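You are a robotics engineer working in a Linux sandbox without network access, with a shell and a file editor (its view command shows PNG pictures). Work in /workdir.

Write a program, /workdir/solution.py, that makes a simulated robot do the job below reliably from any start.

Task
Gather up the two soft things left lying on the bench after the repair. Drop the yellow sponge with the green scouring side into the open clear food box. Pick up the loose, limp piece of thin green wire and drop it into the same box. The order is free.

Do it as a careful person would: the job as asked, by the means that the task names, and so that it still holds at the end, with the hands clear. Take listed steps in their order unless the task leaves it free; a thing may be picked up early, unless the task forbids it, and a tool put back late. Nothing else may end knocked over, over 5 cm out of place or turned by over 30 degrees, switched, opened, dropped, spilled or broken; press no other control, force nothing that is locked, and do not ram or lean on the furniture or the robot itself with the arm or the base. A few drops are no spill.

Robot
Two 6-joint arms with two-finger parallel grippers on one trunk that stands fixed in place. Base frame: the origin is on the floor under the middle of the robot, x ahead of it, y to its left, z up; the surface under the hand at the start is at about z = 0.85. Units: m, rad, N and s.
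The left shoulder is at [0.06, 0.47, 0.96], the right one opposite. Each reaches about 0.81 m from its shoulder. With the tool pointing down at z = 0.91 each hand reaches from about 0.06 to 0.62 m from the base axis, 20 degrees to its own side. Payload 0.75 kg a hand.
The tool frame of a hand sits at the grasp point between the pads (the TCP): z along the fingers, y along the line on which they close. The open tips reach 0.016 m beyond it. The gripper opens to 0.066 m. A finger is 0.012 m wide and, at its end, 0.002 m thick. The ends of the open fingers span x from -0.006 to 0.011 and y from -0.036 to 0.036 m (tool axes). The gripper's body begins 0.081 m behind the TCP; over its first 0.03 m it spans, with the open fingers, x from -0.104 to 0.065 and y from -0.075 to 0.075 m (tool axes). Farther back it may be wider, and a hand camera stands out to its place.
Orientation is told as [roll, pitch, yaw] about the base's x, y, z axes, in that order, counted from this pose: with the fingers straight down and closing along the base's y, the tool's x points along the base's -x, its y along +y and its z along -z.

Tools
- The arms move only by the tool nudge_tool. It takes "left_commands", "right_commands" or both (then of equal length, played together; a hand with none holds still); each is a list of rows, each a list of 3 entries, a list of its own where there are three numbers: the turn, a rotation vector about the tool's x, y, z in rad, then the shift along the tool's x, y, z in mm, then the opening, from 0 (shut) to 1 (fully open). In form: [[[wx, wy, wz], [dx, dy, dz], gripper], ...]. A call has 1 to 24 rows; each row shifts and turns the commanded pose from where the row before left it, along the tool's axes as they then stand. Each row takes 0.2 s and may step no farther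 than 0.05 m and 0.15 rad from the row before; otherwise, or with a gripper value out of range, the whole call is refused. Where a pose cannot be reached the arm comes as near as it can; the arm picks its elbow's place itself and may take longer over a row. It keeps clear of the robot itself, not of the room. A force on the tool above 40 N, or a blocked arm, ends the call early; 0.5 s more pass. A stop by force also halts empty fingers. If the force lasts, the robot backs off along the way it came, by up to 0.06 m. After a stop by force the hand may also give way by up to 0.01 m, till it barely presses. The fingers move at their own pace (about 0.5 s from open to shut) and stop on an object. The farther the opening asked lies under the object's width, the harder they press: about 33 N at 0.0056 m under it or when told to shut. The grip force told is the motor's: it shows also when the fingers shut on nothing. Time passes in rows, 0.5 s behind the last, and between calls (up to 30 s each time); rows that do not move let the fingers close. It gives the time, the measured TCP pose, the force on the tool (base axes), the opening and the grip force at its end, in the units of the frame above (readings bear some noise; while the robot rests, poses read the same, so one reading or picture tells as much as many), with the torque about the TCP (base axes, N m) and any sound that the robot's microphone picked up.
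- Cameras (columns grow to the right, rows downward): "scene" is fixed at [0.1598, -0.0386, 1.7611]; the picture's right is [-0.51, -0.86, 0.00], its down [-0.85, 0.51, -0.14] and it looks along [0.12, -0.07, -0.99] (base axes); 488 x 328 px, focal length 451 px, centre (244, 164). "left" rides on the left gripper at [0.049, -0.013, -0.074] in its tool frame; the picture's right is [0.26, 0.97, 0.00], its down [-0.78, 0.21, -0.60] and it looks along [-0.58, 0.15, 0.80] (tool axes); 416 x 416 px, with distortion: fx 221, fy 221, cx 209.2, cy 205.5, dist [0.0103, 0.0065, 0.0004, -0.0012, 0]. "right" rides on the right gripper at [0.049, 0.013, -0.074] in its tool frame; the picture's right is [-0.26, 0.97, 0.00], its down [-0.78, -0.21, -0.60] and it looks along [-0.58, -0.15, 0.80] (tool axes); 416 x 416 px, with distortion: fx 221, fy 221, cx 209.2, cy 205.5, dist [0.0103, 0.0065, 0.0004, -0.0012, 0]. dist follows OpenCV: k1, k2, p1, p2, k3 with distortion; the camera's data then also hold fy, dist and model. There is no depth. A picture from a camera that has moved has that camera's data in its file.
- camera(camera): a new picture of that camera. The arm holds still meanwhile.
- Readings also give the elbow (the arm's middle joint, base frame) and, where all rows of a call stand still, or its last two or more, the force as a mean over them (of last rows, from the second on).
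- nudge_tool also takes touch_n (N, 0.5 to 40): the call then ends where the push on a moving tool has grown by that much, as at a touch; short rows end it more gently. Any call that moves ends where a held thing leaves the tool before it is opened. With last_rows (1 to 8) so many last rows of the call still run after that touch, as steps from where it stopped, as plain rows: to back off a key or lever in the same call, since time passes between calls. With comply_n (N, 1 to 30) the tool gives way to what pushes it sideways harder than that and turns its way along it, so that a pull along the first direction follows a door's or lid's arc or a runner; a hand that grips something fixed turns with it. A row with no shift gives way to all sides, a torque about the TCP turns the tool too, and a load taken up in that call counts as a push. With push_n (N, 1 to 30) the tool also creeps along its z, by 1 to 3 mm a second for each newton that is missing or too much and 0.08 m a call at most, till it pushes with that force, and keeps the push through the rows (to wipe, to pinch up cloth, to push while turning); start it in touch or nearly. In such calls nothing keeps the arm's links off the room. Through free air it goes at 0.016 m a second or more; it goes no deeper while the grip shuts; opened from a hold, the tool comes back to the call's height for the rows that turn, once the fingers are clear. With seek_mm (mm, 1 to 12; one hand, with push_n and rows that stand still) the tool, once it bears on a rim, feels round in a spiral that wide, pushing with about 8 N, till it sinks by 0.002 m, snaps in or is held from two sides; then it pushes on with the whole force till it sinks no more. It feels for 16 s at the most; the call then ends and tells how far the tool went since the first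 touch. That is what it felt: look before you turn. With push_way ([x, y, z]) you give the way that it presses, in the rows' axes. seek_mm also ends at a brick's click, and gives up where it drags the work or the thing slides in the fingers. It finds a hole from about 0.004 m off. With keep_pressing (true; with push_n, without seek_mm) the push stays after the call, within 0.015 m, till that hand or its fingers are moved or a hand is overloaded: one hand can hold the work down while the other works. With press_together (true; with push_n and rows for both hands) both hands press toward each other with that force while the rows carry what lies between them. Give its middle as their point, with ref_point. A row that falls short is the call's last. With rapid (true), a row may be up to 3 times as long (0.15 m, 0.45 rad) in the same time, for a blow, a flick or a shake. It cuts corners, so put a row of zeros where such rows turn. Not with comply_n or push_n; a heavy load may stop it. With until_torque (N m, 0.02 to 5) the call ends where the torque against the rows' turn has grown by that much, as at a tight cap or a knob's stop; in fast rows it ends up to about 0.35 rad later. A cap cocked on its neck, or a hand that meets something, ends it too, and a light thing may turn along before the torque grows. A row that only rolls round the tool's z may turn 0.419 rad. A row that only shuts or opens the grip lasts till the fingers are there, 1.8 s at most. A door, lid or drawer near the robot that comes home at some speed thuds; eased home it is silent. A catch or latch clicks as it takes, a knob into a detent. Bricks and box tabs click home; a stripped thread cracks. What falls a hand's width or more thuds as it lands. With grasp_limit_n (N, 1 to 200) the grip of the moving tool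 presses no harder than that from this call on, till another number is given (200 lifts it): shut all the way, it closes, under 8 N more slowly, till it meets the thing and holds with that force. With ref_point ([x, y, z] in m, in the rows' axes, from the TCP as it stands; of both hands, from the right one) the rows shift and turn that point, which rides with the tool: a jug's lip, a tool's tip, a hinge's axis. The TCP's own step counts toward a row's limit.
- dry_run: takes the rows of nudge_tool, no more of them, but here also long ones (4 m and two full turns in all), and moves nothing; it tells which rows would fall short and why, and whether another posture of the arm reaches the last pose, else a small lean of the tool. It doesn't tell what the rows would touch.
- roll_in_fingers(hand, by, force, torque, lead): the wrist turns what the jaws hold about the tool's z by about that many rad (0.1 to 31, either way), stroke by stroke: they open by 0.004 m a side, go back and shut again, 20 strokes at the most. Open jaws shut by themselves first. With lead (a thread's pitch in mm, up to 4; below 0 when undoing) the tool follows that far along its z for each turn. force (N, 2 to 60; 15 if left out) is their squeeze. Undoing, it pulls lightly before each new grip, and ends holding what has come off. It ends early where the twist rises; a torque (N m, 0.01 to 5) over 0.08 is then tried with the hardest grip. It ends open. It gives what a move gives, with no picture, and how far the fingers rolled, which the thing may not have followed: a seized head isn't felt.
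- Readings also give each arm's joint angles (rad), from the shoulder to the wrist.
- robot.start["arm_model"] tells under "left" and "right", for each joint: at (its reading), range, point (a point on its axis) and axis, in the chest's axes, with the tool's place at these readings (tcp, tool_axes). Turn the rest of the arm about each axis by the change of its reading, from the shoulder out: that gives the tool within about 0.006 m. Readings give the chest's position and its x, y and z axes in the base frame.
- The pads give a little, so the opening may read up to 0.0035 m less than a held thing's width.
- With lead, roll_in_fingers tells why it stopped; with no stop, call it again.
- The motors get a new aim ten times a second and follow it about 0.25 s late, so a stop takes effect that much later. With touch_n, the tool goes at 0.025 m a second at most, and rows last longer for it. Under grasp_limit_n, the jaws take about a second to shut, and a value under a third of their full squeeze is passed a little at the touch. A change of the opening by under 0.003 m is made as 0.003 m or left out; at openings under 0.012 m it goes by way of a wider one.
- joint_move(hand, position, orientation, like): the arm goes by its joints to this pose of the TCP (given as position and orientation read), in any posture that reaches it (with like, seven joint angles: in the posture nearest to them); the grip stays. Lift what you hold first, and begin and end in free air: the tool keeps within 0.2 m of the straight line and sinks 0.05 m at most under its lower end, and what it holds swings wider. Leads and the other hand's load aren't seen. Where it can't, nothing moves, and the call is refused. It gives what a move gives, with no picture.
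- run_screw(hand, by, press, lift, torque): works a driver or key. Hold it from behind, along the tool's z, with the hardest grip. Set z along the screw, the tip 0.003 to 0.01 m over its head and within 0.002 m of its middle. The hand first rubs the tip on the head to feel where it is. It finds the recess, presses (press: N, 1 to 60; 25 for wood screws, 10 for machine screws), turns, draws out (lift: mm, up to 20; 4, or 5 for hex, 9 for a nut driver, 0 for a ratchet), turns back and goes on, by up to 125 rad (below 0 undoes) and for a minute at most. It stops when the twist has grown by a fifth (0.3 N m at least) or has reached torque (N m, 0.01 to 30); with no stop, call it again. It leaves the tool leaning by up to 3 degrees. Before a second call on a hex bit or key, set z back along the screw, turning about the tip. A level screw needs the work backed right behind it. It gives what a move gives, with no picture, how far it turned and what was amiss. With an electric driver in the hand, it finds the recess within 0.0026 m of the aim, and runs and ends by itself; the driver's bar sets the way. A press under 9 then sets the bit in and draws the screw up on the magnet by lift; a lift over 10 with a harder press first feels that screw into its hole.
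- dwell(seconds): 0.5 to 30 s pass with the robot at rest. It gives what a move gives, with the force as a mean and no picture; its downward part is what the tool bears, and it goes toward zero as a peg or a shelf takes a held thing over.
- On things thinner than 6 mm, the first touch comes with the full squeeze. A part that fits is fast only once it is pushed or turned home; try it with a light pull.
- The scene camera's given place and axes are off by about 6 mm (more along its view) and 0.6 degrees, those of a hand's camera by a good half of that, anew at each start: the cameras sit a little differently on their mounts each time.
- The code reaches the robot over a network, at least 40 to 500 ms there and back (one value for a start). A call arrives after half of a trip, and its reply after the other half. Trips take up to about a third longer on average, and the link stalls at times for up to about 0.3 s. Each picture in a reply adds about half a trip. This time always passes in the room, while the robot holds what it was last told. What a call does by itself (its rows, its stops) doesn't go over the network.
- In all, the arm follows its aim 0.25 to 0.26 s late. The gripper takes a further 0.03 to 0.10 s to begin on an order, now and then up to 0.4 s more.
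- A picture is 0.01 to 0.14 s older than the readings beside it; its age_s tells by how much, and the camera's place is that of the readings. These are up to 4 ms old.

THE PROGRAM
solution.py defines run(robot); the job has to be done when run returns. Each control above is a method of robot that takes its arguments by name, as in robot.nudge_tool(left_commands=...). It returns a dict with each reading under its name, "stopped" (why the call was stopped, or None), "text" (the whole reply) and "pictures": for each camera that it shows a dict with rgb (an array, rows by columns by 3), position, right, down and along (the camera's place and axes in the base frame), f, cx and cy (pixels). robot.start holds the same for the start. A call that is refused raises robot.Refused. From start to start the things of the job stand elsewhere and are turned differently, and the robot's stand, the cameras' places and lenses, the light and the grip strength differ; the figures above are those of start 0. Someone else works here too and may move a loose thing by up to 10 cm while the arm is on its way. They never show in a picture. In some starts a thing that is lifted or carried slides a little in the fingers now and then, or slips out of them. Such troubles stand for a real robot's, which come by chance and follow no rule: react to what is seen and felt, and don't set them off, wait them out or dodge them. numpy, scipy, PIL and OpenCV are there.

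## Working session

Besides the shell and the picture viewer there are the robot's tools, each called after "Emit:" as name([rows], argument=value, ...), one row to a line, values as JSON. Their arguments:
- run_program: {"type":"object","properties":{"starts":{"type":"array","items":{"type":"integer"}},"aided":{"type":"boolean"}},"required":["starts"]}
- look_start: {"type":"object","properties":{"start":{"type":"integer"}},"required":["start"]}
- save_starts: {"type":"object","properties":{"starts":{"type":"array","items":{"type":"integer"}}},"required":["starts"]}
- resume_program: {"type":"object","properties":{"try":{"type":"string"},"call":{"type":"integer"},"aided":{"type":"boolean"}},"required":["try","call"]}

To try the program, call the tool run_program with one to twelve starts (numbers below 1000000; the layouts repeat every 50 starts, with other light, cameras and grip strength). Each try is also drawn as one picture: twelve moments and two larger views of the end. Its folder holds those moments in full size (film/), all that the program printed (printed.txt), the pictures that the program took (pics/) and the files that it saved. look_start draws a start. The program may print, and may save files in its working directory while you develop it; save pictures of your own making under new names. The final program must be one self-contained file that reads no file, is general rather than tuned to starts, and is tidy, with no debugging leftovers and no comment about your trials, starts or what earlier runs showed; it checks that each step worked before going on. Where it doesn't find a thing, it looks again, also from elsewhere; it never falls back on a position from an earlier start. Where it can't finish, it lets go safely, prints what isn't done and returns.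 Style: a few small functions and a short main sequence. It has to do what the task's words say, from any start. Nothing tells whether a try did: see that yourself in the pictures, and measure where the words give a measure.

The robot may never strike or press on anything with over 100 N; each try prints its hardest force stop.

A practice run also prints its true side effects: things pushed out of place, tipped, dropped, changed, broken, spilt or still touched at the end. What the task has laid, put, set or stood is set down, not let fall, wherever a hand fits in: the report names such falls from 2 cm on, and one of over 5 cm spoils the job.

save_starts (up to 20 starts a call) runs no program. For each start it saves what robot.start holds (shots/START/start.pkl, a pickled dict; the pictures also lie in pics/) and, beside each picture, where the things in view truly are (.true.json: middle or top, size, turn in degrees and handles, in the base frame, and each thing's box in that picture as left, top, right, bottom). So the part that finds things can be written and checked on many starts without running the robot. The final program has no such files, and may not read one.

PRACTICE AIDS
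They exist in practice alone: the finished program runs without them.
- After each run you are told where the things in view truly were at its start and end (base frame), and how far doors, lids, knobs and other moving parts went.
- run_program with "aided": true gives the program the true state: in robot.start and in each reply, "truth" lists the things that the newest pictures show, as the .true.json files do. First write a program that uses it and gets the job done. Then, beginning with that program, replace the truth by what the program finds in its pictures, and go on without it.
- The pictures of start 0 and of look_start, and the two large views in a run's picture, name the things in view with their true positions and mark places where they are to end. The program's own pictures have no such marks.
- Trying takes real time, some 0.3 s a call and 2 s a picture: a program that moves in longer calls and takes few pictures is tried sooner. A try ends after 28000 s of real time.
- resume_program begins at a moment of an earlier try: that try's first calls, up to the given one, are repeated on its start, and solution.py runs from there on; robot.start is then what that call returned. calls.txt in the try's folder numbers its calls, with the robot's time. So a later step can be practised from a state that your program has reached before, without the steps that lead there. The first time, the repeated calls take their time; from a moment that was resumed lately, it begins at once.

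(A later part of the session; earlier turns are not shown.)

```bash
cd /workdir/dev; cat p1.py
```

```text
"""Gathers the green wire and the sponge from the bench into the clear food box.

The scene camera tells roughly where things are; the camera of the working hand
guides the last centimetres. After each drop the box is inspected from above, and
whatever is not in it yet is looked for and fetched again.
"""
from collections import namedtuple
from contextlib import suppress

import cv2
import numpy as np
from scipy.optimize import least_squares
from scipy.signal import fftconvolve
from scipy.spatial.transform import Rotation

BENCH = 0.85
WORK_AREA = np.array([[0.18, -0.68], [0.74, 0.40]])
BOX_SIZE = np.array([0.162, 0.090, 0.060])
BOX_CORNER, BOX_TAPER = 0.026, 0.009
SPONGE_SIZES = np.array([[0.090, 0.060, 0.032], [0.090, 0.032, 0.060], [0.060, 0.032, 0.090]])
SPONGE_CORNER = 0.007
WIRE_LENGTH = 0.115

OPEN, WIRE_PINCH, SPONGE_SQUEEZE = 0.066, 0.0015, 0.016
LEAST_GRIP = 0.55
FINGER_TIP = np.array([0.002, 0.0, 0.016])
TIP_CORNERS = np.array([[0.008, -0.033, 0.016], [0.008, 0.033, 0.016]])
HAND_LENGTH = 0.2
ARM_LENGTH = 0.578      # shoulder to wrist; on a straighter arm, friction reads as a large force
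PICK_RANGE, MOST_LEAN = 0.64, 0.62
TRAVEL_HEIGHT = BENCH + 0.145
SEARCH_SPOTS = [(0.45, 0.4), (0.48, 0.17), (0.38, 0.0)]
ATTEMPTS = 16

UP = np.array([0.0, 0.0, 1.0])
LEVEL = Rotation.identity()
DOWN = Rotation.from_euler("y", np.pi)

# top: middle of the upper face; tilt: how far the hand's readings are turned off
# the truth there; score: how well the outline matched.
Solid = namedtuple("Solid", "top yaw size tilt score")


# ---------------------------------------------------------------- geometry

def norm(vectors):
    return np.linalg.norm(vectors, axis=-1)


def wrap(angle, period=2 * np.pi):
    return (angle + period / 2) % period - period / 2


def turn(yaw):
    return Rotation.from_rotvec(yaw * UP)


def local(solid, points):
    """Points in the solid's own axes, counted from the middle of its top."""
    return turn(-solid.yaw).apply(points - solid.top)


def outside(points, size, corner):
    """Signed distance of points from a centred, rounded rectangle."""
    beyond = np.abs(points[..., :2]) - size[:2] / 2 + corner
    return norm(np.maximum(beyond, 0)) + np.minimum(beyond.max(-1), 0) - corner


def outline(size, corner, spacing=0.004):
    """Points along a centred, rounded rectangle, and their outward normals."""
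    angles = np.linspace(0, 2 * np.pi, 40, endpoint=False) + np.pi / 40
    normals = np.c_[np.cos(angles), np.sin(angles), 0 * angles]
    ring = np.sign(normals) * (size / 2 - corner) + corner * normals
    ring = np.vstack([ring, ring[:1]])
    way = np.r_[0, np.cumsum(norm(np.diff(ring, axis=0)))]
    stops = np.arange(0, way[-1], spacing)
    points = np.array([np.interp(stops, way, column) for column in ring.T]).T
    normals = np.cross(np.roll(points, -1, 0) - np.roll(points, 1, 0), UP)
    return points, normals / norm(normals)[:, None]


def direction(points):
    """Yaw of the line that fits the points best."""
    axis = np.linalg.svd(points[:, :2] - points[:, :2].mean(0), full_matrices=False)[2][0]
    return np.arctan2(axis[1], axis[0])


def on_work_area(point):
    return np.all(point[:2] > WORK_AREA[0]) and np.all(point[:2] < WORK_AREA[1])


# ---------------------------------------------------------------- seeing

class View:
    """A picture, balanced so that the bench is white, with its camera's geometry.

    A hand camera's view has the TCP as its pivot: its true axes are turned about
    that point by a tilt that the readings do not show.
    """

    def __init__(self, picture, pivot=None):
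        rgb = np.asarray(picture["rgb"], np.float32)
        grey = rgb.mean(-1)
        self.rgb = rgb / np.median(rgb[grey >= 0.7 * np.percentile(grey, 92)], axis=0).clip(1)
        self.grey = self.rgb.mean(-1)
        self.origin = np.array(picture["position"], float)
        self.axes = np.array([picture["right"], picture["down"], picture["along"]], float)
        self.focal = picture["f"]
        self.matrix = np.array([[self.focal, 0, picture["cx"] - 0.5],
                                [0, picture.get("fy", self.focal), picture["cy"] - 0.5], [0, 0, 1]])
        self.distortion = np.array(picture.get("dist", np.zeros(5)), float)
        self.on_hand = pivot is not None
        self.pivot = pivot if self.on_hand else self.origin

    def eye(self, tilt):
        return self.pivot + tilt.apply(self.origin - self.pivot)

    def pixels(self, points, tilt=LEVEL):
        seen = (points.reshape(-1, 3) - self.eye(tilt)) @ tilt.apply(self.axes).T
        flat = (seen[:, :2] / seen[:, 2:].clip(1e-6)).clip(-3, 3)
        square = (flat ** 2).sum(1, keepdims=True)
        k1, k2, p1, p2, k3 = self.distortion
        flat = (flat * (1 + k1 * square + k2 * square ** 2 + k3 * square ** 3
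                        + 2 * flat @ [[p2], [p1]]) + square * [p2, p1])
        return (flat @ self.matrix[:2, :2] + self.matrix[:2, 2]).reshape(*points.shape[:-1], 2)

    def rays(self, pixels):
        flat = cv2.undistortPoints(np.array(pixels, float).reshape(-1, 1, 2), self.matrix, self.distortion)
        return np.c_[flat[:, 0], np.ones(len(flat))] @ self.axes

    def on_plane(self, pixels, height, tilt=LEVEL):
        rays, eye = tilt.apply(self.rays(pixels)), self.eye(tilt)
        return eye + rays * (height - eye[2]) / np.minimum(rays[:, 2:], -1e-3)

    def sample(self, image, points, tilt=LEVEL):
        """The image's values at a 2-D array of points; 0 outside the picture."""
        return cv2.remap(image, self.pixels(points, tilt).astype(np.float32), None, cv2.INTER_LINEAR)

    def pixel_size(self, point):
        return norm(point - self.origin) / self.focal


def square(width):
    return np.ones((int(width), int(width)), np.uint8)


def fit_solid(view, pixels, guess, corner, taper=0.0):
    """Fits an upright solid, narrower by `taper` at its foot, to pixels of its silhouette.

    Returns it and each pixel's distance from the fitted silhouette, in pixels.
    """
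    rays, pixel = view.rays(pixels), view.pixel_size(guess.top)
    depths = np.linspace(0, 1, 9)[:, None, None]
    slack = np.array([0.012, 0.05, 0.05]) if view.on_hand else np.array([0.003, 1e-4, 1e-4])

    def solid_at(x):
        return guess._replace(top=x[:3], yaw=x[5], tilt=Rotation.from_rotvec([x[3], x[4], 0]))

    def misfit(solid):
        eye = local(solid, view.eye(solid.tilt))
        ways = (turn(-solid.yaw) * solid.tilt).apply(rays)
        cuts = eye - ways * (depths * solid.size[2] + eye[2]) / ways[:, 2:]
        return (outside(cuts, solid.size, corner) + taper * depths[..., 0]).min(0) / pixel

    def residuals(x):
        errors = misfit(solid_at(x))
        damped = errors / (1 + errors ** 2) ** 0.3
        return np.r_[damped * np.sqrt(80 / len(errors)), (x[2:5] - [BENCH + guess.size[2], 0, 0]) / slack]

    start = np.r_[guess.top, guess.tilt.as_rotvec()[:2], guess.yaw]
    solid = solid_at(least_squares(residuals, start, x_scale=[1, 1, 1, 10, 10, 10], max_nfev=30).x)
    return solid, np.abs(misfit(solid))


def sponge_mask(view):
    """Broad patches of the sponge's green or yellow."""
    red, green, blue = cv2.split(cv2.GaussianBlur(view.rgb, (0, 0), 0.7))
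    coloured = (green - np.minimum(red, blue) > 0.17 * (green + 0.2)) & (green > 0.72 * red) & (green > blue)
    closed = cv2.morphologyEx(coloured.astype(np.uint8), cv2.MORPH_CLOSE, square(3))
    return cv2.morphologyEx(closed, cv2.MORPH_OPEN, square(11 if view.on_hand else 5))


def find_sponge(view):
    """The sponge, on whichever face it lies, or None."""
    mask = sponge_mask(view)
    black = ((view.grey < 0.33) & (cv2.dilate(mask, square(5)) == 0)).astype(np.uint8)
    hidden = cv2.dilate(black, square(9), borderValue=1)
    found = []
    for contour in cv2.findContours(mask, cv2.RETR_EXTERNAL, cv2.CHAIN_APPROX_NONE)[0]:
        pixels = contour[:, 0]
        patch = view.on_plane(pixels, BENCH + SPONGE_SIZES[0, 2])
        middle, sides, angle = cv2.minAreaRect(patch[:, :2].astype(np.float32))
        edge = pixels[hidden[pixels[:, 1], pixels[:, 0]] == 0]
        inner = view.rgb[cv2.erode(cv2.drawContours(0 * mask, [contour], 0, 1, cv2.FILLED), square(3)) > 0]
        green = inner[:, 1] > 1.15 * inner[:, 0]
        plain = green.mean() > 0.3 or inner[:, 1].std() < 0.13 * inner[:, 1].mean()
        if not (on_work_area(np.array(middle)) and min(sides) > 0.024 and 0.05 < max(sides) < 0.25
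                and plain and len(edge) > 0.35 * len(pixels)):
            continue
        edge = edge[::1 + len(edge) // 150]
        for size, trust in zip(SPONGE_SIZES, (1, 0.85, 0.7)):
            for yaw in np.radians(angle) + np.array([0, np.pi / 2]):
                guess = Solid(np.r_[middle, BENCH + size[2]], yaw, size, LEVEL, 0)
                sponge, errors = fit_solid(view, edge, guess, SPONGE_CORNER)
                oddness = np.hypot((sponge.top[2] - guess.top[2]) / 0.06, sponge.tilt.magnitude() / 0.4)
                match = np.exp(-errors ** 2 / 4).mean() / (1 + oddness ** 2)
                found.append(sponge._replace(score=trust * match * (1 if green.any() else 0.8)))
    best = max(found, key=lambda sponge: sponge.score, default=None)
    return best if best and best.score > 0.4 else None


def without_glints(view):
    opened = cv2.morphologyEx(view.grey, cv2.MORPH_OPEN, square(3))
    return cv2.GaussianBlur(opened, (0, 0), 0.9 if view.on_hand else 0.6)


def box_guesses(view, tilt, count=6, cell=0.003):
    """Likely places of the box: where a rim-shaped outline is darker inside than outside."""
    xs, ys = (np.arange(low - 0.08, high + 0.08, cell) for low, high in WORK_AREA.T)
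    grid = np.stack(np.meshgrid(xs, ys, [BENCH + BOX_SIZE[2]], indexing="ij"), -1)[:, :, 0]
    grey = view.sample(without_glints(view), grid, tilt)
    slope = np.array(np.gradient(cv2.GaussianBlur(grey, (0, 0), 0.8)))
    slope *= cv2.erode((grey > 0.55).astype(np.uint8), square(7))
    slope -= [cv2.GaussianBlur(part, (0, 0), 3) for part in slope]
    slope /= np.hypot(*slope) + 0.015
    points, normals = outline(BOX_SIZE, BOX_CORNER, cell)
    half, yaws, scores = int(0.1 / cell), np.arange(0, np.pi, np.pi / 36), []
    for yaw in yaws:
        stencil = np.zeros((2, 2 * half + 1, 2 * half + 1), np.float32)
        rows, columns = (half - np.round(turn(yaw).apply(points)[:, :2] / cell).astype(int)).T
        stencil[:, rows, columns] = turn(yaw).apply(normals)[:, :2].T
        scores.append(fftconvolve(slope, stencil, "same", axes=(1, 2)).sum(0))
    best, yaws = np.max(scores, 0), yaws[np.argmax(scores, 0)]
    peaks = np.argwhere(best == cv2.dilate(best, square(7)))
    peaks = sorted(map(tuple, peaks), key=lambda peak: -best[peak])[:count]
    return [Solid(grid[peak], yaws[peak], BOX_SIZE, tilt, 0) for peak in peaks]


def box_silhouette(view, box):
    """The box's silhouette as points in the plane of its rim, and their outward normals."""
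    rim, normals = outline(BOX_SIZE, BOX_CORNER)
    eye = local(box, view.eye(box.tilt))
    foot = rim - BOX_TAPER * normals - BOX_SIZE[2] * UP
    foot = eye + (foot - eye) * eye[2] / (eye[2] + BOX_SIZE[2])
    points = np.where(((foot - rim) * normals).sum(1, keepdims=True) > 0, foot, rim)
    return turn(box.yaw).apply(points) + box.top, turn(box.yaw).apply(normals)


def refine_box(view, box):
    """Draws the box's silhouette onto the steps in brightness near it, and scores the match.

    The clear plastic darkens the white bench and lightens the dark floor beyond its edge.
    """
    smooth = without_glints(view)
    clean = sponge_mask(view) == 0
    polarity = sum(sign * cv2.erode((clean & ground).astype(np.float32), square(5), borderValue=0)
                   for sign, ground in ((1, smooth > 0.5), (-1, (smooth > 0.2) & (smooth < 0.6))))

    def steps_at(offsets):
        points, normals = box_silhouette(view, box)
        across = points[:, None] + offsets[:, None] * normals[:, None]
        reach = np.maximum(1.5 * view.pixel_size(points), 0.0015)[:, None, None] * normals[:, None]
        far_in, inner, outer, far_out = (view.sample(smooth, across + k * reach, box.tilt) for k in (-3, -1, 1, 3))
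        sign = view.sample(polarity, across, box.tilt)
        shading = (sign * (far_out - outer)).clip(0) + (sign * (inner - far_in)).clip(0)
        return across, sign * (outer - inner) - shading / 2

    for span in (0.012, 0.008, 0.005, 0.003, 0.003):
        offsets = np.arange(-span, span, 0.0005)
        across, steps = steps_at(offsets)
        steps = (np.roll(steps, 1, 0) + steps + np.roll(steps, -1, 0)) / 3 * (steps != 0)
        edge = across[np.arange(len(across)), np.argmax(steps * np.exp(-(offsets / span) ** 2), axis=1)]
        edge = edge[steps.max(1) > 0.015]
        if len(edge) < 15:
            return box._replace(score=0)
        box = fit_solid(view, view.pixels(edge, box.tilt), box, BOX_CORNER, BOX_TAPER)[0]
    return box._replace(score=np.clip(steps_at(np.zeros(1))[1] / 0.05, -1, 1).mean())


def find_box(view, tilt=LEVEL, least=0.35):
    box = max((refine_box(view, guess) for guess in box_guesses(view, tilt)), key=lambda box: box.score)
    return box if box.score > least else None


def wire_strands(view):
    """Pixels of each thin green line on a bright ground, the most telling first."""
    scale = 3 if view.on_hand else 1
    rgb = cv2.GaussianBlur(view.rgb, (0, 0), 0.7) if view.on_hand else view.rgb
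    ground = cv2.morphologyEx(rgb, cv2.MORPH_CLOSE, square(5 * scale))
    ridge = 1 - rgb[..., 0] / ground[..., 0].clip(0.01)
    tint = cv2.GaussianBlur(rgb[..., 1] - rgb[..., 0], (0, 0), 0.7)
    tint -= cv2.blur(cv2.morphologyEx(cv2.blur(tint, (3, 3)), cv2.MORPH_OPEN, square(15)), (5, 5)).clip(-0.05)
    line = (ridge > 0.12) & (tint > 0.013 * scale) & (ground.min(-1) > 0.45)
    line &= cv2.dilate(sponge_mask(view), square(5)) == 0
    clutter = (view.rgb.max(-1) < 0.42) | (rgb[..., 0] - rgb[..., 1] > 0.15)
    count, labels = cv2.connectedComponents(cv2.dilate(line.astype(np.uint8), square(7)))
    strands = []
    for label in np.flatnonzero(np.bincount(labels[line], minlength=count) >= 10):
        strand, border = line & (labels == label), ~line & (labels == label)
        if clutter[border].mean() < 0.12 and np.median(tint[strand]) > 0.02 * scale:
            strands.append(strand)
    strands.sort(key=lambda strand: -(ridge * tint)[strand].sum())
    return [np.argwhere(strand)[:, ::-1] for strand in strands]


def find_wire(view, height=BENCH, tilt=LEVEL):
    """Points along the wire, taken to lie at that height, or None."""
    for pixels in wire_strands(view):
        points = view.on_plane(pixels, height, tilt)
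        span = norm(np.ptp(points, axis=0))
        if on_work_area(points.mean(0)) and 0.35 * WIRE_LENGTH < span < 1.6 * WIRE_LENGTH:
            return points[np.unique(np.round(points / 0.002), axis=0, return_index=True)[1]]
    return None
```

```bash
cd /workdir/dev; cat p2.py
```

```text
def sponge_corners(sponge):
    corners = np.mgrid[-0.5:1, -0.5:1, -1:1].reshape(3, -1).T * sponge.size
    return turn(sponge.yaw).apply(corners) + sponge.top


def beyond_rim(box, points):
    return outside(local(box, points), BOX_SIZE, BOX_CORNER)


def sponge_is_in(view, box):
    sponge = find_sponge(view)
    if sponge is None:
        return False
    middle = view.pivot + (box.tilt * sponge.tilt.inv()).apply(sponge_corners(sponge).mean(0) - view.pivot)
    return beyond_rim(box, middle) < -0.018 and middle[2] < box.top[2] - 0.008


def wire_is_in(view, box):
    for pixels in wire_strands(view):
        on_floor = beyond_rim(box, view.on_plane(pixels, box.top[2] - BOX_SIZE[2] + 0.004, box.tilt))
        at_rim = beyond_rim(box, view.on_plane(pixels, box.top[2], box.tilt))
        if np.median(on_floor) < -0.011 and np.minimum(on_floor, at_rim).max() < 0:
            return True
    return False


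def finger_corner(view, corner, other):
    """The pixel of the open fingertip's corner that should be at `corner`, or None if it is unclear."""
    corner, other = view.pixels(np.array([corner, other]))
    column, row = np.round(corner).astype(int) - 34
    inward = (other - corner) / norm(other - corner)
    window = cv2.resize(view.rgb[row:row + 68, column:column + 68], None, fx=4, fy=4)
    dark = window.mean(-1) < (np.percentile(window, 3) + np.percentile(window, 80)) / 2
    labels = cv2.connectedComponents((dark & (window[..., 1] - window[..., 0] < 0.06)).astype(np.uint8))[1]
    outer = 0 if inward[0] > 0 else -1
    finger = labels == 1 + np.argmax(np.bincount(labels[:, outer], minlength=2)[1:])
    if finger.mean() < 0.03 or finger[0].any() or finger[:, -1 - outer].any():
        return None
    pixels = (np.argwhere(finger)[:, ::-1] + 0.5) / 4 - 0.5 + [column, row]
    return pixels[np.argmax(pixels @ (inward - [0, 1.2]))]


def true_eye(view, corners, pixels):
    """Where the camera has to be to show the two corners at these pixels."""
    across = [np.eye(3) - np.outer(ray, ray) / (ray @ ray) for ray in view.rays(pixels)]
    eye = np.linalg.solve(sum(across), sum(a @ corner for a, corner in zip(across, corners)))
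    fits = norm(across[0] @ (eye - corners[0])) < 0.001 and norm(eye - view.origin) < 0.018
    return eye if fits else view.origin


# ---------------------------------------------------------------- moving

class Setback(Exception):
    """A step did not work; the attempt has to be made anew."""


def rotation_of(pose):
    return Rotation.from_euler("zxy", pose[3:]) * DOWN


def rotation_of_camera(picture):
    return Rotation.from_matrix(np.transpose([picture["right"], picture["down"], picture["along"]]))


def tcp_of(pose):
    return pose[:3] + rotation_of(pose).apply(HAND_LENGTH * UP)


class Arm:
    """One arm. A pose is the wrist's position, the tool's yaw, and its lean about x and y."""

    def __init__(self, robot, side):
        self.robot, self.side = robot, side
        self.outward = 1 if side == "left" else -1
        self.shoulder = np.array([0.06, 0.47 * self.outward, 0.96])
        self.read(robot.start)
        self.aim, self.opening, self.pick_pose = self.pose, OPEN, None
        picture = robot.start["pictures"][side]
        self.camera_offset = self.rotation.inv().apply(picture["position"] - self.position)
        self.camera_rotation = self.rotation.inv() * rotation_of_camera(picture)
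        self.corner_pixels = [], []

    def read(self, reply):
        self.position = np.array(reply[self.side + "_position"])
        self.rotation = Rotation.from_euler("xyz", reply[self.side + "_orientation"]) * DOWN
        self.pose = self.pose_of(self.position, self.rotation)
        self.joints = reply[self.side + "_joint angles"]
        self.gap, self.grip = reply[self.side + "_finger_gap"], reply[self.side + "_grasp_force"]

    def pose_of(self, position, rotation):
        yaw, *lean = (rotation * DOWN.inv()).as_euler("zxy")
        yaw = wrap(yaw + 0.6 * self.outward) - 0.6 * self.outward
        return np.r_[position - rotation.apply(HAND_LENGTH * UP), yaw, lean]

    def place(self, offset, tilt=LEVEL):
        """Where points given in the tool's axes are."""
        return self.position + (tilt * self.rotation).apply(offset)

    def distance(self, points):
        return norm((points - self.shoulder)[..., :2])

    def bearing(self, point):
        return np.arctan2(*(point - self.shoulder)[1::-1])

    def holds(self):
        return self.grip > LEAST_GRIP and self.opening < OPEN

    def reach(self, point, heading, offset=(0, 0, 0), tilt=LEVEL, near=None, roll_cost=3):
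        """The most upright pose that brings `offset` (tool axes) to `point`, and its cost.

        The fingers close across `heading`, with the yaw nearest to `near` or to the arm's bearing.
        """
        near = self.bearing(point) if near is None else near
        rolls, pitches = np.radians(np.mgrid[-50:51, -50:51].reshape(2, -1))
        yaws = np.full_like(rolls, near + wrap(heading - near, np.pi))
        rotations = Rotation.from_euler("xyz", np.c_[rolls, pitches, yaws]) * DOWN
        positions, rotations = point - rotations.apply(offset), tilt.inv() * rotations
        lack = norm(positions - rotations.apply(HAND_LENGTH * UP) - self.shoulder) - ARM_LENGTH
        costs = pitches ** 2 + roll_cost * rolls ** 2 + 1000 * lack.clip(0)
        best = np.argmin(costs)
        return self.pose_of(positions[best], rotations[best]), costs[best]

    def rows_to(self, aim, step, rest):
        """Even rows from the commanded pose to `aim`, with `rest` still ones after them."""
        change = aim - self.aim
        swing = norm(change[4:])
        count = 1 + int(max((norm(change[:3]) + HAND_LENGTH * swing) / step, (abs(change[3]) + swing) / 0.14))
        poses = [self.aim + change * min(1, k / count) for k in range(count + rest + 1)]
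        return [[(rotation_of(a).inv() * rotation_of(b)).as_rotvec().tolist(),
                 (1000 * rotation_of(a).inv().apply(tcp_of(b) - tcp_of(a))).tolist(), self.opening / OPEN]
                for a, b in zip(poses, poses[1:])]

    def play(self, rows, **options):
        """Returns why the rows ended early, or None."""
        for first in range(0, len(rows), 24):
            reply = self.robot.nudge_tool(**{self.side + "_commands": rows[first:first + 24]}, **options)
            self.read(reply)
            if reply["stopped"] or "out of reach" in reply["text"]:
                self.aim = self.pose
                return reply["stopped"] or f"the {self.side} arm fell short"
        return None

    def go(self, aim, step=0.03, rest=0, **options):
        """Moves the commanded pose to `aim`. A soft load may be reported lost while it is still held."""
        for _ in range(8):
            trouble = self.play(self.rows_to(aim, step, rest), **options)
            if trouble is None:
                self.aim = aim
                return
            if not ("left the tool" in trouble and self.holds()):
                break
        raise Setback(trouble)

    def close_in(self, point, offset, tilt=LEVEL, within=0.001):
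        """Brings `offset` (tool axes) down to `point`.

        Shoulder and elbow stick when they reverse, so they only sink; the wrist steers.
        """
        for _ in range(8):
            x, y, z = point - self.place(offset, tilt)
            if np.hypot(x, y) < within and z > -0.002:
                return
            sink = min(0.75 * z, -0.002) if z <= -0.002 else 0
            self.go(self.aim + [0, 0, sink, 0, y / HAND_LENGTH, -x / HAND_LENGTH], 0.012)

    def set_opening(self, opening, rest=0, **options):
        self.opening = opening
        self.play(self.rows_to(self.aim, 1, rest), **options)

    def rise(self, height=TRAVEL_HEIGHT):
        """Goes straight up to that height, leaning over where the arm gets too short."""
        if tcp_of(self.aim)[2] < height - 0.005:
            pose = self.aim + np.r_[(height - tcp_of(self.aim)[2]) * UP, 0, 0, 0]
            if norm(pose[:3] - self.shoulder) > ARM_LENGTH:
                pose = self.reach(tcp_of(pose), self.aim[3], near=self.aim[3], roll_cost=1)[0]
            self.go(pose, 0.02)

    def put_back(self):
        """Lays the load down where it was picked up."""
        if norm((self.pose - self.pick_pose)[:2]) > 0.04:
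            self.rise()
            self.go(self.reach(np.r_[tcp_of(self.pick_pose)[:2], TRAVEL_HEIGHT], self.pick_pose[3],
                               near=self.pick_pose[3])[0])
        self.go(self.pick_pose, 0.015)
        self.set_opening(OPEN)

    def park(self):
        """Goes out of the scene camera's way; the move by joints sets the commanded pose exactly."""
        position, orientation = [0.24, 0.56 * self.outward, BENCH + 0.25], [0, 0, -0.3 * self.outward]
        if norm(self.position - position) > 0.05:
            self.rise()
            self.opening = OPEN
            self.go(self.pose_of(position, turn(orientation[2]) * DOWN), 0.04)
            self.read(self.robot.joint_move(hand=self.side, position=position, orientation=orientation,
                                            like=self.joints))

    def look(self):
        """A view of the hand camera, corrected by the open fingertips for how it sits on its mount."""
        picture = self.robot.camera(camera=self.side)["pictures"][self.side]
        self.rotation = rotation_of_camera(picture) * self.camera_rotation.inv()
        self.position = picture["position"] - self.rotation.apply(self.camera_offset)
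        view, corners = View(picture, self.position), self.place(TIP_CORNERS)
        if self.gap > OPEN - 0.001 and self.position[2] > BENCH + 0.08:
            for seen, corner, other in zip(self.corner_pixels, corners, corners[::-1]):
                pixel = finger_corner(view, corner, other)
                seen += [] if pixel is None else [pixel]
        if all(self.corner_pixels):
            view.origin = true_eye(view, corners, [np.median(seen, axis=0) for seen in self.corner_pixels])
        return view

    def look_at(self, point, heading, distance):
        """Brings the open hand over a point and takes a view from there."""
        self.rise()
        self.opening = OPEN
        self.go(self.reach(point, heading, (-0.22 * distance, 0, distance), roll_cost=1)[0])
        return self.look()


# ---------------------------------------------------------------- looking for things

def look_from_above(robot):
    return View(robot.camera(camera="scene")["pictures"]["scene"])


def locate(name, find, scene, arms):
    """Finds a thing in the scene camera's view, or else by looking round with the hands."""
    found = find(scene)
    for arm in arms:
        for x, y in SEARCH_SPOTS:
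            if found is None:
                spot = np.array([x, y * arm.outward, BENCH])
                found = find(arm.look_at(spot, arm.bearing(spot), 0.19))
        arm.park()
    if found is None:
        raise Setback(f"the {name} is not to be seen")
    return found


def inspect(arm, rough):
    """Looks into the box; returns the view and the box as this hand sees it in this posture."""
    for distance in (0.115, 0.14, 0.095):
        view = arm.look_at(rough.top, rough.yaw, distance)
        box = find_box(view, least=0.5)
        if box and norm(box.top - rough.top) < 0.04 and abs(wrap(box.yaw - rough.yaw, np.pi)) < 0.15:
            return view, box._replace(yaw=arm.pose[3] + wrap(box.yaw - arm.pose[3], np.pi))
    raise Setback("the box is not where it was")


def moved_box(robot, rough):
    """The box in the scene camera's view if it now stands elsewhere, else None."""
    scene = look_from_above(robot)
    box = find_box(scene)
    if (box and box.score > refine_box(scene, rough).score - 0.05 and norm(box.top - rough.top) < 0.15
            and (norm((box.top - rough.top)[:2]) > 0.008 or abs(wrap(box.yaw - rough.yaw, np.pi)) > 0.1)):
        return box
    return None


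def free_spot(scene, box, arms, cell=0.005):
    """A place on the bare bench that both arms reach well."""
    grid = np.mgrid[0.15:0.6:cell, -0.3:0.3:cell, BENCH:1:1][..., 0].transpose(1, 2, 0)
    bare = view_is_bare(scene, grid) & (beyond_rim(box, grid.reshape(-1, 3)).reshape(grid.shape[:2]) > 0.01)
    room = cell * cv2.distanceTransform(bare.astype(np.uint8), cv2.DIST_L2, 5)
    costs = np.max([arm.distance(grid) for arm in arms], axis=0) + 5 * (0.07 - room).clip(0)
    return grid[np.unravel_index(np.argmin(costs), costs.shape)]


def view_is_bare(view, grid):
    return view.sample(cv2.erode(view.rgb.min(-1), square(3)), grid) > 0.5


# ---------------------------------------------------------------- picking up

def lift(arm, name):
    """Raises the hand a little, makes sure that it holds something, and goes on up."""
    arm.pick_pose = arm.pose
    arm.rise(arm.position[2] + 0.04)
    if not arm.holds():
        raise Setback(f"the fingers missed the {name}")
    arm.rise()


def see_sponge(view, expected=None, within=0.015):
    sponge = find_sponge(view)
    if sponge is None or (expected and norm(sponge.top - expected.top) > within):
        raise Setback("the sponge is not where it was")
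    return sponge


def pick_sponge(arm, sponge, box):
    """Grips the sponge across its width; returns its corners in the tool's axes."""
    sponge = see_sponge(arm.look_at(sponge.top, sponge.yaw, 0.13))
    arm.go(arm.reach(sponge.top + 0.045 * UP, sponge.yaw, FINGER_TIP, sponge.tilt, arm.pose[3], 30)[0])
    for clearance in (0.018, 0.006, 0.006):
        sponge = see_sponge(arm.look(), sponge)
        arm.close_in(sponge.top + clearance * UP, FINGER_TIP, sponge.tilt)
    arm.close_in(sponge.top - 0.016 * UP, FINGER_TIP, sponge.tilt, 0.002)
    see_sponge(arm.look(), sponge, 0.008)
    held = (sponge.tilt * arm.rotation).inv().apply(sponge_corners(sponge) - arm.position)
    arm.set_opening(sponge.size[1] - SPONGE_SQUEEZE)
    lift(arm, "sponge")
    return held - [0, held[:, 1].mean(), 0]


def stretch_of(wire, index):
    """The middle and the direction of the stretch of wire round one of its points."""
    around = wire[norm(wire - wire[index]) < 0.01]
    return around.mean(0), direction(around)


def wire_grasp(wire, box):
    """The stretch to pinch: near the wire's middle, and clear of the box."""
    farthest = norm(wire[:, None] - wire).max(1)
    return stretch_of(wire, np.argmin(farthest + 2 * (0.035 - beyond_rim(box, wire)).clip(0)))


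def see_wire(view, expected=None):
    wire = find_wire(view)
    if wire is None or (expected is not None and norm(wire - expected).min() > 0.015):
        raise Setback("the wire is not where it was")
    return wire


def pick_wire(arm, wire, box):
    """Pinches the wire; returns points in the tool's axes where it may be, lying flat or hanging.

    The fingers stop just short of shut, since the crushed wire clings to them.
    """
    wire = see_wire(arm.look_at(*wire_grasp(wire, box), 0.14))
    point, heading = wire_grasp(wire, box)
    along, across, _ = turn(-heading).apply(wire - point).T
    arm.opening = 0.02
    arm.go(arm.reach(point + 0.045 * UP, heading, FINGER_TIP, near=arm.pose[3])[0])
    for clearance in (0.016, 0.012):
        wire = see_wire(arm.look(), point)
        point, _ = stretch_of(wire, np.argmin(norm(wire - point)))
        arm.close_in(point + clearance * UP, FINGER_TIP, within=0.002)
    arm.go(arm.aim, rest=8, push_n=3)
    arm.set_opening(WIRE_PINCH, rest=5, push_n=3)
    arm.aim = np.r_[arm.pose[:3] - 0.008 * UP, arm.aim[3:]]
    shapes = np.r_[np.c_[along, across, 0 * along], np.c_[along, 0 * along, -np.abs(across)]]
    held = FINGER_TIP + (arm.rotation.inv() * turn(heading)).apply(shapes)
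    lift(arm, "wire")
    return held


# ---------------------------------------------------------------- letting go

def middle_of(points):
    return (points.min(0) + points.max(0)) / 2


def hand_outline(opening):
    """Points on the fingers' flanks, the camera and the gripper's body, in the tool's axes."""
    back = np.linspace(0, 0.097, 25)
    flanks = [np.c_[x + widening * back, side * (opening / 2 + 0.003 + 0.4 * back), 0.016 - back]
              for side in (-1, 1) for x, widening in ((0.011, 0.2), (-0.006, -0.2))]
    body = [[x, y, -0.081] for x in (-0.104, 0, 0.065) for y in (-0.075, 0, 0.075)]
    return np.vstack(flanks + [body, [0.07, 0, -0.06]])


def depth_of(held, rotation):
    """How far the load or the fingers reach down below the load's middle."""
    return -rotation.apply(np.vstack([held, TIP_CORNERS]) - middle_of(held))[:, 2].min()


def carry(arm, held, point, heading, tilt=LEVEL):
    """Brings the load well clear above a point, with its length along `heading`."""
    height = 0.07
    for _ in range(2):
        pose = arm.reach(point + height * UP, heading + direction(held), middle_of(held), tilt, heading)[0]
        height = 0.04 + depth_of(held, rotation_of(pose))
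    arm.go(pose, 0.02)
    if not arm.holds():
        raise Setback("the load has slipped out of the fingers")


def set_down(arm, held, spot, heading):
    """Lays the load on the bench."""
    arm.rise()
    carry(arm, held, spot + 0.06 * UP, arm.bearing(spot) + wrap(heading - arm.bearing(spot), np.pi))
    arm.close_in(spot + depth_of(held, arm.rotation) * UP, middle_of(held), within=0.006)
    arm.set_opening(OPEN)
    arm.rise()


def drop_in(arm, held, box):
    """Lowers the load into the box as far as the opening hand fits, and lets it go."""
    opening, middle = min(arm.opening + 0.022, OPEN), middle_of(held)
    hand = (turn(-box.yaw) * box.tilt * arm.rotation).apply(hand_outline(opening) - middle)
    over_rim = outside(hand, BOX_SIZE, BOX_CORNER) > -0.006
    depth = depth_of(held, box.tilt * arm.rotation)
    for height in (depth + 0.01, max(0.002 - hand[over_rim, 2].min(), depth + 0.01 - BOX_SIZE[2])):
        arm.close_in(box.top + height * UP, middle, box.tilt, 0.002)
    arm.look()
    arm.set_opening(opening, rest=2)
    arm.look()
    arm.rise()


# ---------------------------------------------------------------- the job

Item = namedtuple("Item", "name find middle pick is_in")
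ITEMS = [Item("wire", find_wire, middle_of, pick_wire, wire_is_in),
         Item("sponge", find_sponge, lambda sponge: sponge.top, pick_sponge, sponge_is_in)]


def drop_cost(arm, box):
    return arm.reach(box.top + 0.06 * UP, box.yaw, FINGER_TIP)[1]


def drops_well(arm, arms, box):
    return drop_cost(arm, box) <= max(MOST_LEAN ** 2, min(drop_cost(each, box) for each in arms))


def deliver(arm, arms, held, scene, rough, box):
    """Drops the load in the box, following it if it is moved; returns where the scene shows the box.

    If only the other arm gets at the box, the load is laid down within its reach instead.
    """
    for _ in range(4):
        if not drops_well(arm, arms, rough):
            spot, other = free_spot(scene, rough, arms), arms[arms[0] is arm]
            set_down(arm, held, spot, other.bearing(spot))
            return None
        carry(arm, held, box.top, box.yaw, box.tilt)
        moved = moved_box(arm.robot, rough)
        if moved is None:
            drop_in(arm, held, box)
            return rough
        shift = np.r_[(moved.top - rough.top)[:2], 0]
        box, rough = box._replace(top=box.top + shift, yaw=box.yaw + wrap(moved.yaw - rough.yaw, np.pi)), moved
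    raise Setback("the box does not stay in one place")


def fetch(item, arms, scene, rough):
    """One attempt at a thing; returns whether it is then seen in the box."""
    thing = locate(item.name, item.find, scene, arms)
    spot = np.r_[item.middle(thing)[:2], BENCH]
    arm = min(arms, key=lambda arm: 100 * max(arm.distance(spot) - PICK_RANGE, 0) + min(drop_cost(arm, rough), 2))
    box = rough
    if drops_well(arm, arms, rough):
        view, box = inspect(arm, rough)
        if item.is_in(view, box):
            return True
    held = item.pick(arm, thing, box)
    rough = deliver(arm, arms, held, scene, rough, box)
    return rough is not None and item.is_in(*inspect(arm, rough))


def is_astray(item, scene, box):
    thing = item.find(scene)
    return thing is not None and beyond_rim(box, item.middle(thing)) > 0.005


def clear_away(arms):
    for arm in arms:
        if arm.holds():
            with suppress(Setback, arm.robot.Refused):
                arm.put_back()
        for _ in range(3):
            with suppress(Setback, arm.robot.Refused):
                arm.park()


def run(robot):
    arms = [Arm(robot, "right"), Arm(robot, "left")]
    left_out, tries = list(ITEMS), dict.fromkeys(ITEMS, 0)
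    for _ in range(ATTEMPTS):
        try:
            clear_away(arms)
            scene = look_from_above(robot)
            box = locate("box", find_box, scene, arms)
            left_out = [item for item in ITEMS if item in left_out or is_astray(item, scene, box)]
            if not left_out:
                break
            item = min(left_out, key=lambda item: tries[item] // 5)
            tries[item] += 1
            if fetch(item, arms, scene, box):
                left_out.remove(item)
        except (Setback, robot.Refused) as setback:
            print("Starting over:", setback)
    clear_away(arms)
    for item in left_out:
        print(f"Not done: the {item.name} was not seen in the box.")
```

```bash
cd /workdir/dev; cat tail.py build.sh summ.py ov.py pics.py; ls /workdir/runs | tail -30
```

```text
# ======================= development harness =======================
import pickle as _pk, sys as _sys, traceback as _tb
_LOG=[]; _TXT=[]; _TR={}
def _note(*a): _TXT.append(' '.join(str(x) for x in a))
def _fmt(o):
    if o is None: return 'None'
    if isinstance(o,Solid): return f"top{np.round(o.top*1000).astype(int)} yaw{np.degrees(o.yaw):.1f} tilt{np.round(np.degrees(o.tilt.as_rotvec()[:2]),1)} h{o.size[2]*1000:.0f} s{o.score:.2f}"
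    if isinstance(o,np.ndarray) and o.ndim==2: return f"n{len(o)} mid{np.round(o.mean(0)*1000).astype(int)} span{norm(np.ptp(o,axis=0))*1000:.0f}"
    if isinstance(o,np.ndarray): return str(np.round(o*1000,1))
    return str(o)
def _caller():
    f=_sys._getframe(2); n=[]
    while f and f.f_code.co_name!='run' and f.f_code.co_name!='_run':
        if not f.f_code.co_name.startswith(('_','<')) and f.f_code.co_name not in('go','play','look','nudge_tool','joint_move'): n.append(f.f_code.co_name)
        f=f.f_back
    return '<'.join(n[:2])
def _truth(r):
    for t in r.get('truth') or []:
        if t['name'] in('sponge','food box','green wire'):
            k=(tuple(t['centre']),t.get('yaw'),t.get('top_z'),t.get('tilt'))
            if _TR.get(t['name'])!=k: _TR[t['name']]=k; _note('      TRUE',t['name'],*[x for x in k if x is not None])
class _Proxy:
    def __init__(s,r): s.r=r; s.start=r.start; s.Refused=r.Refused; s.n=0; s.last=r.start; _truth(r.start)
    def camera(s,camera):
        r=s.r.camera(camera=camera); s.n+=1
        _LOG.append(dict(n=s.n,who=_caller(),cam=camera,pic=r['pictures'][camera],read={k:v for k,v in s.last.items() if k not in('pictures','text')},truth=r.get('truth')))
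        _note(s.n,'PIC',len(_LOG)-1,camera,_caller()); _truth(r); return r
    def joint_move(s,**kw): return s._log(s.r.joint_move(**kw),kw['hand'])
    def nudge_tool(s,**kw): return s._log(s.r.nudge_tool(**kw),'left' if 'left_commands' in kw else 'right')
    def _log(s,r,d):
        s.n+=1; s.last=r
        _note(s.n,f"t{r['time_s']}",d[0],_caller(),np.round(np.array(r[d+'_position'])*1000,1),np.round(np.degrees(r[d+'_orientation'])).astype(int),'Fz',r[d+'_ft_force'][2],'gap',r[d+'_finger_gap'],r[d+'_grasp_force'],r['stopped'] or '',[l for l in r['text'].split('\n') if not l.startswith(('left_','right_','chest','time_s','right joints','left joints','truth'))] or ''); _truth(r); return r
_DEPTH=[0]
def _wrap(name):
    f=globals()[name]
    def _g(*a,**k):
        _DEPTH[0]+=1
        try: o=f(*a,**k)
        finally: _DEPTH[0]-=1
        if not _DEPTH[0]:
            _note('    ',name,_fmt(o))
            if _LOG: _LOG[-1].setdefault('out',[]).append((name,tuple(o) if isinstance(o,Solid) else o))
        return o
    globals()[name]=_g
for _n in ('find_box','find_sponge','find_wire','refine_box','moved_box','free_spot','wire_is_in','sponge_is_in'):
    if _n in globals(): _wrap(_n)
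ITEMS=[i._replace(find=globals()[i.find.__name__],is_in=globals()[i.is_in.__name__]) for i in ITEMS]
_print=print
def print(*a): _note('PRINT',*a)
_run=run
def run(robot):
    try: _run(_Proxy(robot))
    except Exception: _note(_tb.format_exc()); _print(_tb.format_exc()[-200:])
    _pk.dump(_LOG,open('log.pkl','wb')); open('notes.txt','w').write('\n'.join(_TXT)+'\n')
cd /workdir/dev; cat p1.py p2.py > core.py; if [ "$1" = final ]; then cp core.py ../solution.py; else cat core.py tail.py $1 > ../solution.py; fi; python3 -c "import sys; sys.path.insert(0,'/workdir'); import solution"
import sys,glob,re,numpy as np
for d in sorted(glob.glob(f'/workdir/runs/{sys.argv[1]}*'),key=lambda d:(d.split('/')[-1][:3],int(d.split('start')[-1]))):
    try: L=open(d+'/notes.txt').read().split('\n')
    except Exception: print(d,'no notes'); continue
    ev=[]; T={}; t=''
    for l in L:
        m=re.match(r'\d+ t([\d.]+) ',l)
        if m: t=m.group(1)
        m=re.match(r'\s+TRUE (\w+ ?\w*) \(([^)]*)\)(.*)',l)
        if m: T[m.group(1).strip()]=(np.array(eval(m.group(2))),m.group(3).split())
        if l.startswith('PRINT'): ev.append(f'[{t}] '+l[6:].replace('Starting over: ','')[:70])
        if 'Traceback' in l: ev.append('CRASH '+[x for x in L if x][-1][:100])
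        if re.match(r'\s+moved_box top',l): ev.append(f'[{t}] moved')
        if re.match(r'\s+free_spot',l): ev.append(f'[{t}] relay'+re.sub(r'\s+',' ',l[14:]))
        if re.match(r'\s+(wire|sponge)_is_in True',l): ev.append(l.split()[0][0].upper()+'in')
        if 'thud' in l: ev.append('thud')
    out=''
    if len(T)==3:
        b,x=T['food box']; a=np.radians(float(x[0])); Rm=np.array([[np.cos(a),np.sin(a),0],[-np.sin(a),np.cos(a),0],[0,0,1]])
        out=' '.join(f"{k[0]}{np.round(Rm@(T[k][0]-[b[0],b[1],.85])*1000).astype(int).tolist()}" for k in ('green wire','sponge'))
    print(d.split('/')[-1],f't={t}',out,'|',' '.join(ev))
import sys; from common import *; import core as c
run=sys.argv[1]; log=pickle.load(open(glob.glob(f'/workdir/runs/{run}')[0]+'/log.pkl','rb')); k=float(sys.argv[3]) if len(sys.argv)>3 else 0.8
ims=[]
for i in map(int,sys.argv[2].split(',')):
    e=log[i]; im=np.ascontiguousarray(e['pic']['rgb']).copy()
    v=c.View(e['pic'],None if e['cam']=='scene' else np.array(e['read'][e['cam']+'_position']))
    if len(sys.argv)>4:
        for ct in cv2.findContours(c.sponge_mask(v),cv2.RETR_EXTERNAL,cv2.CHAIN_APPROX_NONE)[0]: im[ct[:,0,1],ct[:,0,0]]=(255,0,0)
    ims.append(label(cv2.resize(im,None,fx=k,fy=k,interpolation=cv2.INTER_AREA),f"{i} {e['who'][:12]}"))
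save('a.png',grid(ims,min(len(ims),int(1500/416/k))))
import sys; from common import *
run=sys.argv[1]; log=pickle.load(open(glob.glob(f'/workdir/runs/{run}')[0]+'/log.pkl','rb'))
idx=[int(a) for a in sys.argv[2].split(',')] if len(sys.argv)>2 else range(len(log)); k=float(sys.argv[3]) if len(sys.argv)>3 else 0.6
ims=[label(cv2.resize(log[i]['pic']['rgb'],None,fx=k*416/log[i]['pic']['rgb'].shape[1],fy=k*416/log[i]['pic']['rgb'].shape[1],interpolation=cv2.INTER_AREA),f"{i} {log[i]['who'][:12]}") for i in idx]
save('a.png',grid(ims,min(len(ims),int(1500/416/k))))
006_start4
007_start4
008_start0
008_start53
009_start0
009_start4
010_start4
011_start1
011_start12
011_start2
011_start4
011_start7
011_start9
012_start0
012_start7
013_start1
013_start4
013_start9
014_start0
014_start4
014_start53
015_start0
016_start0
016_start16
016_start17
016_start2
016_start22
016_start25
016_start4
016_start9
```

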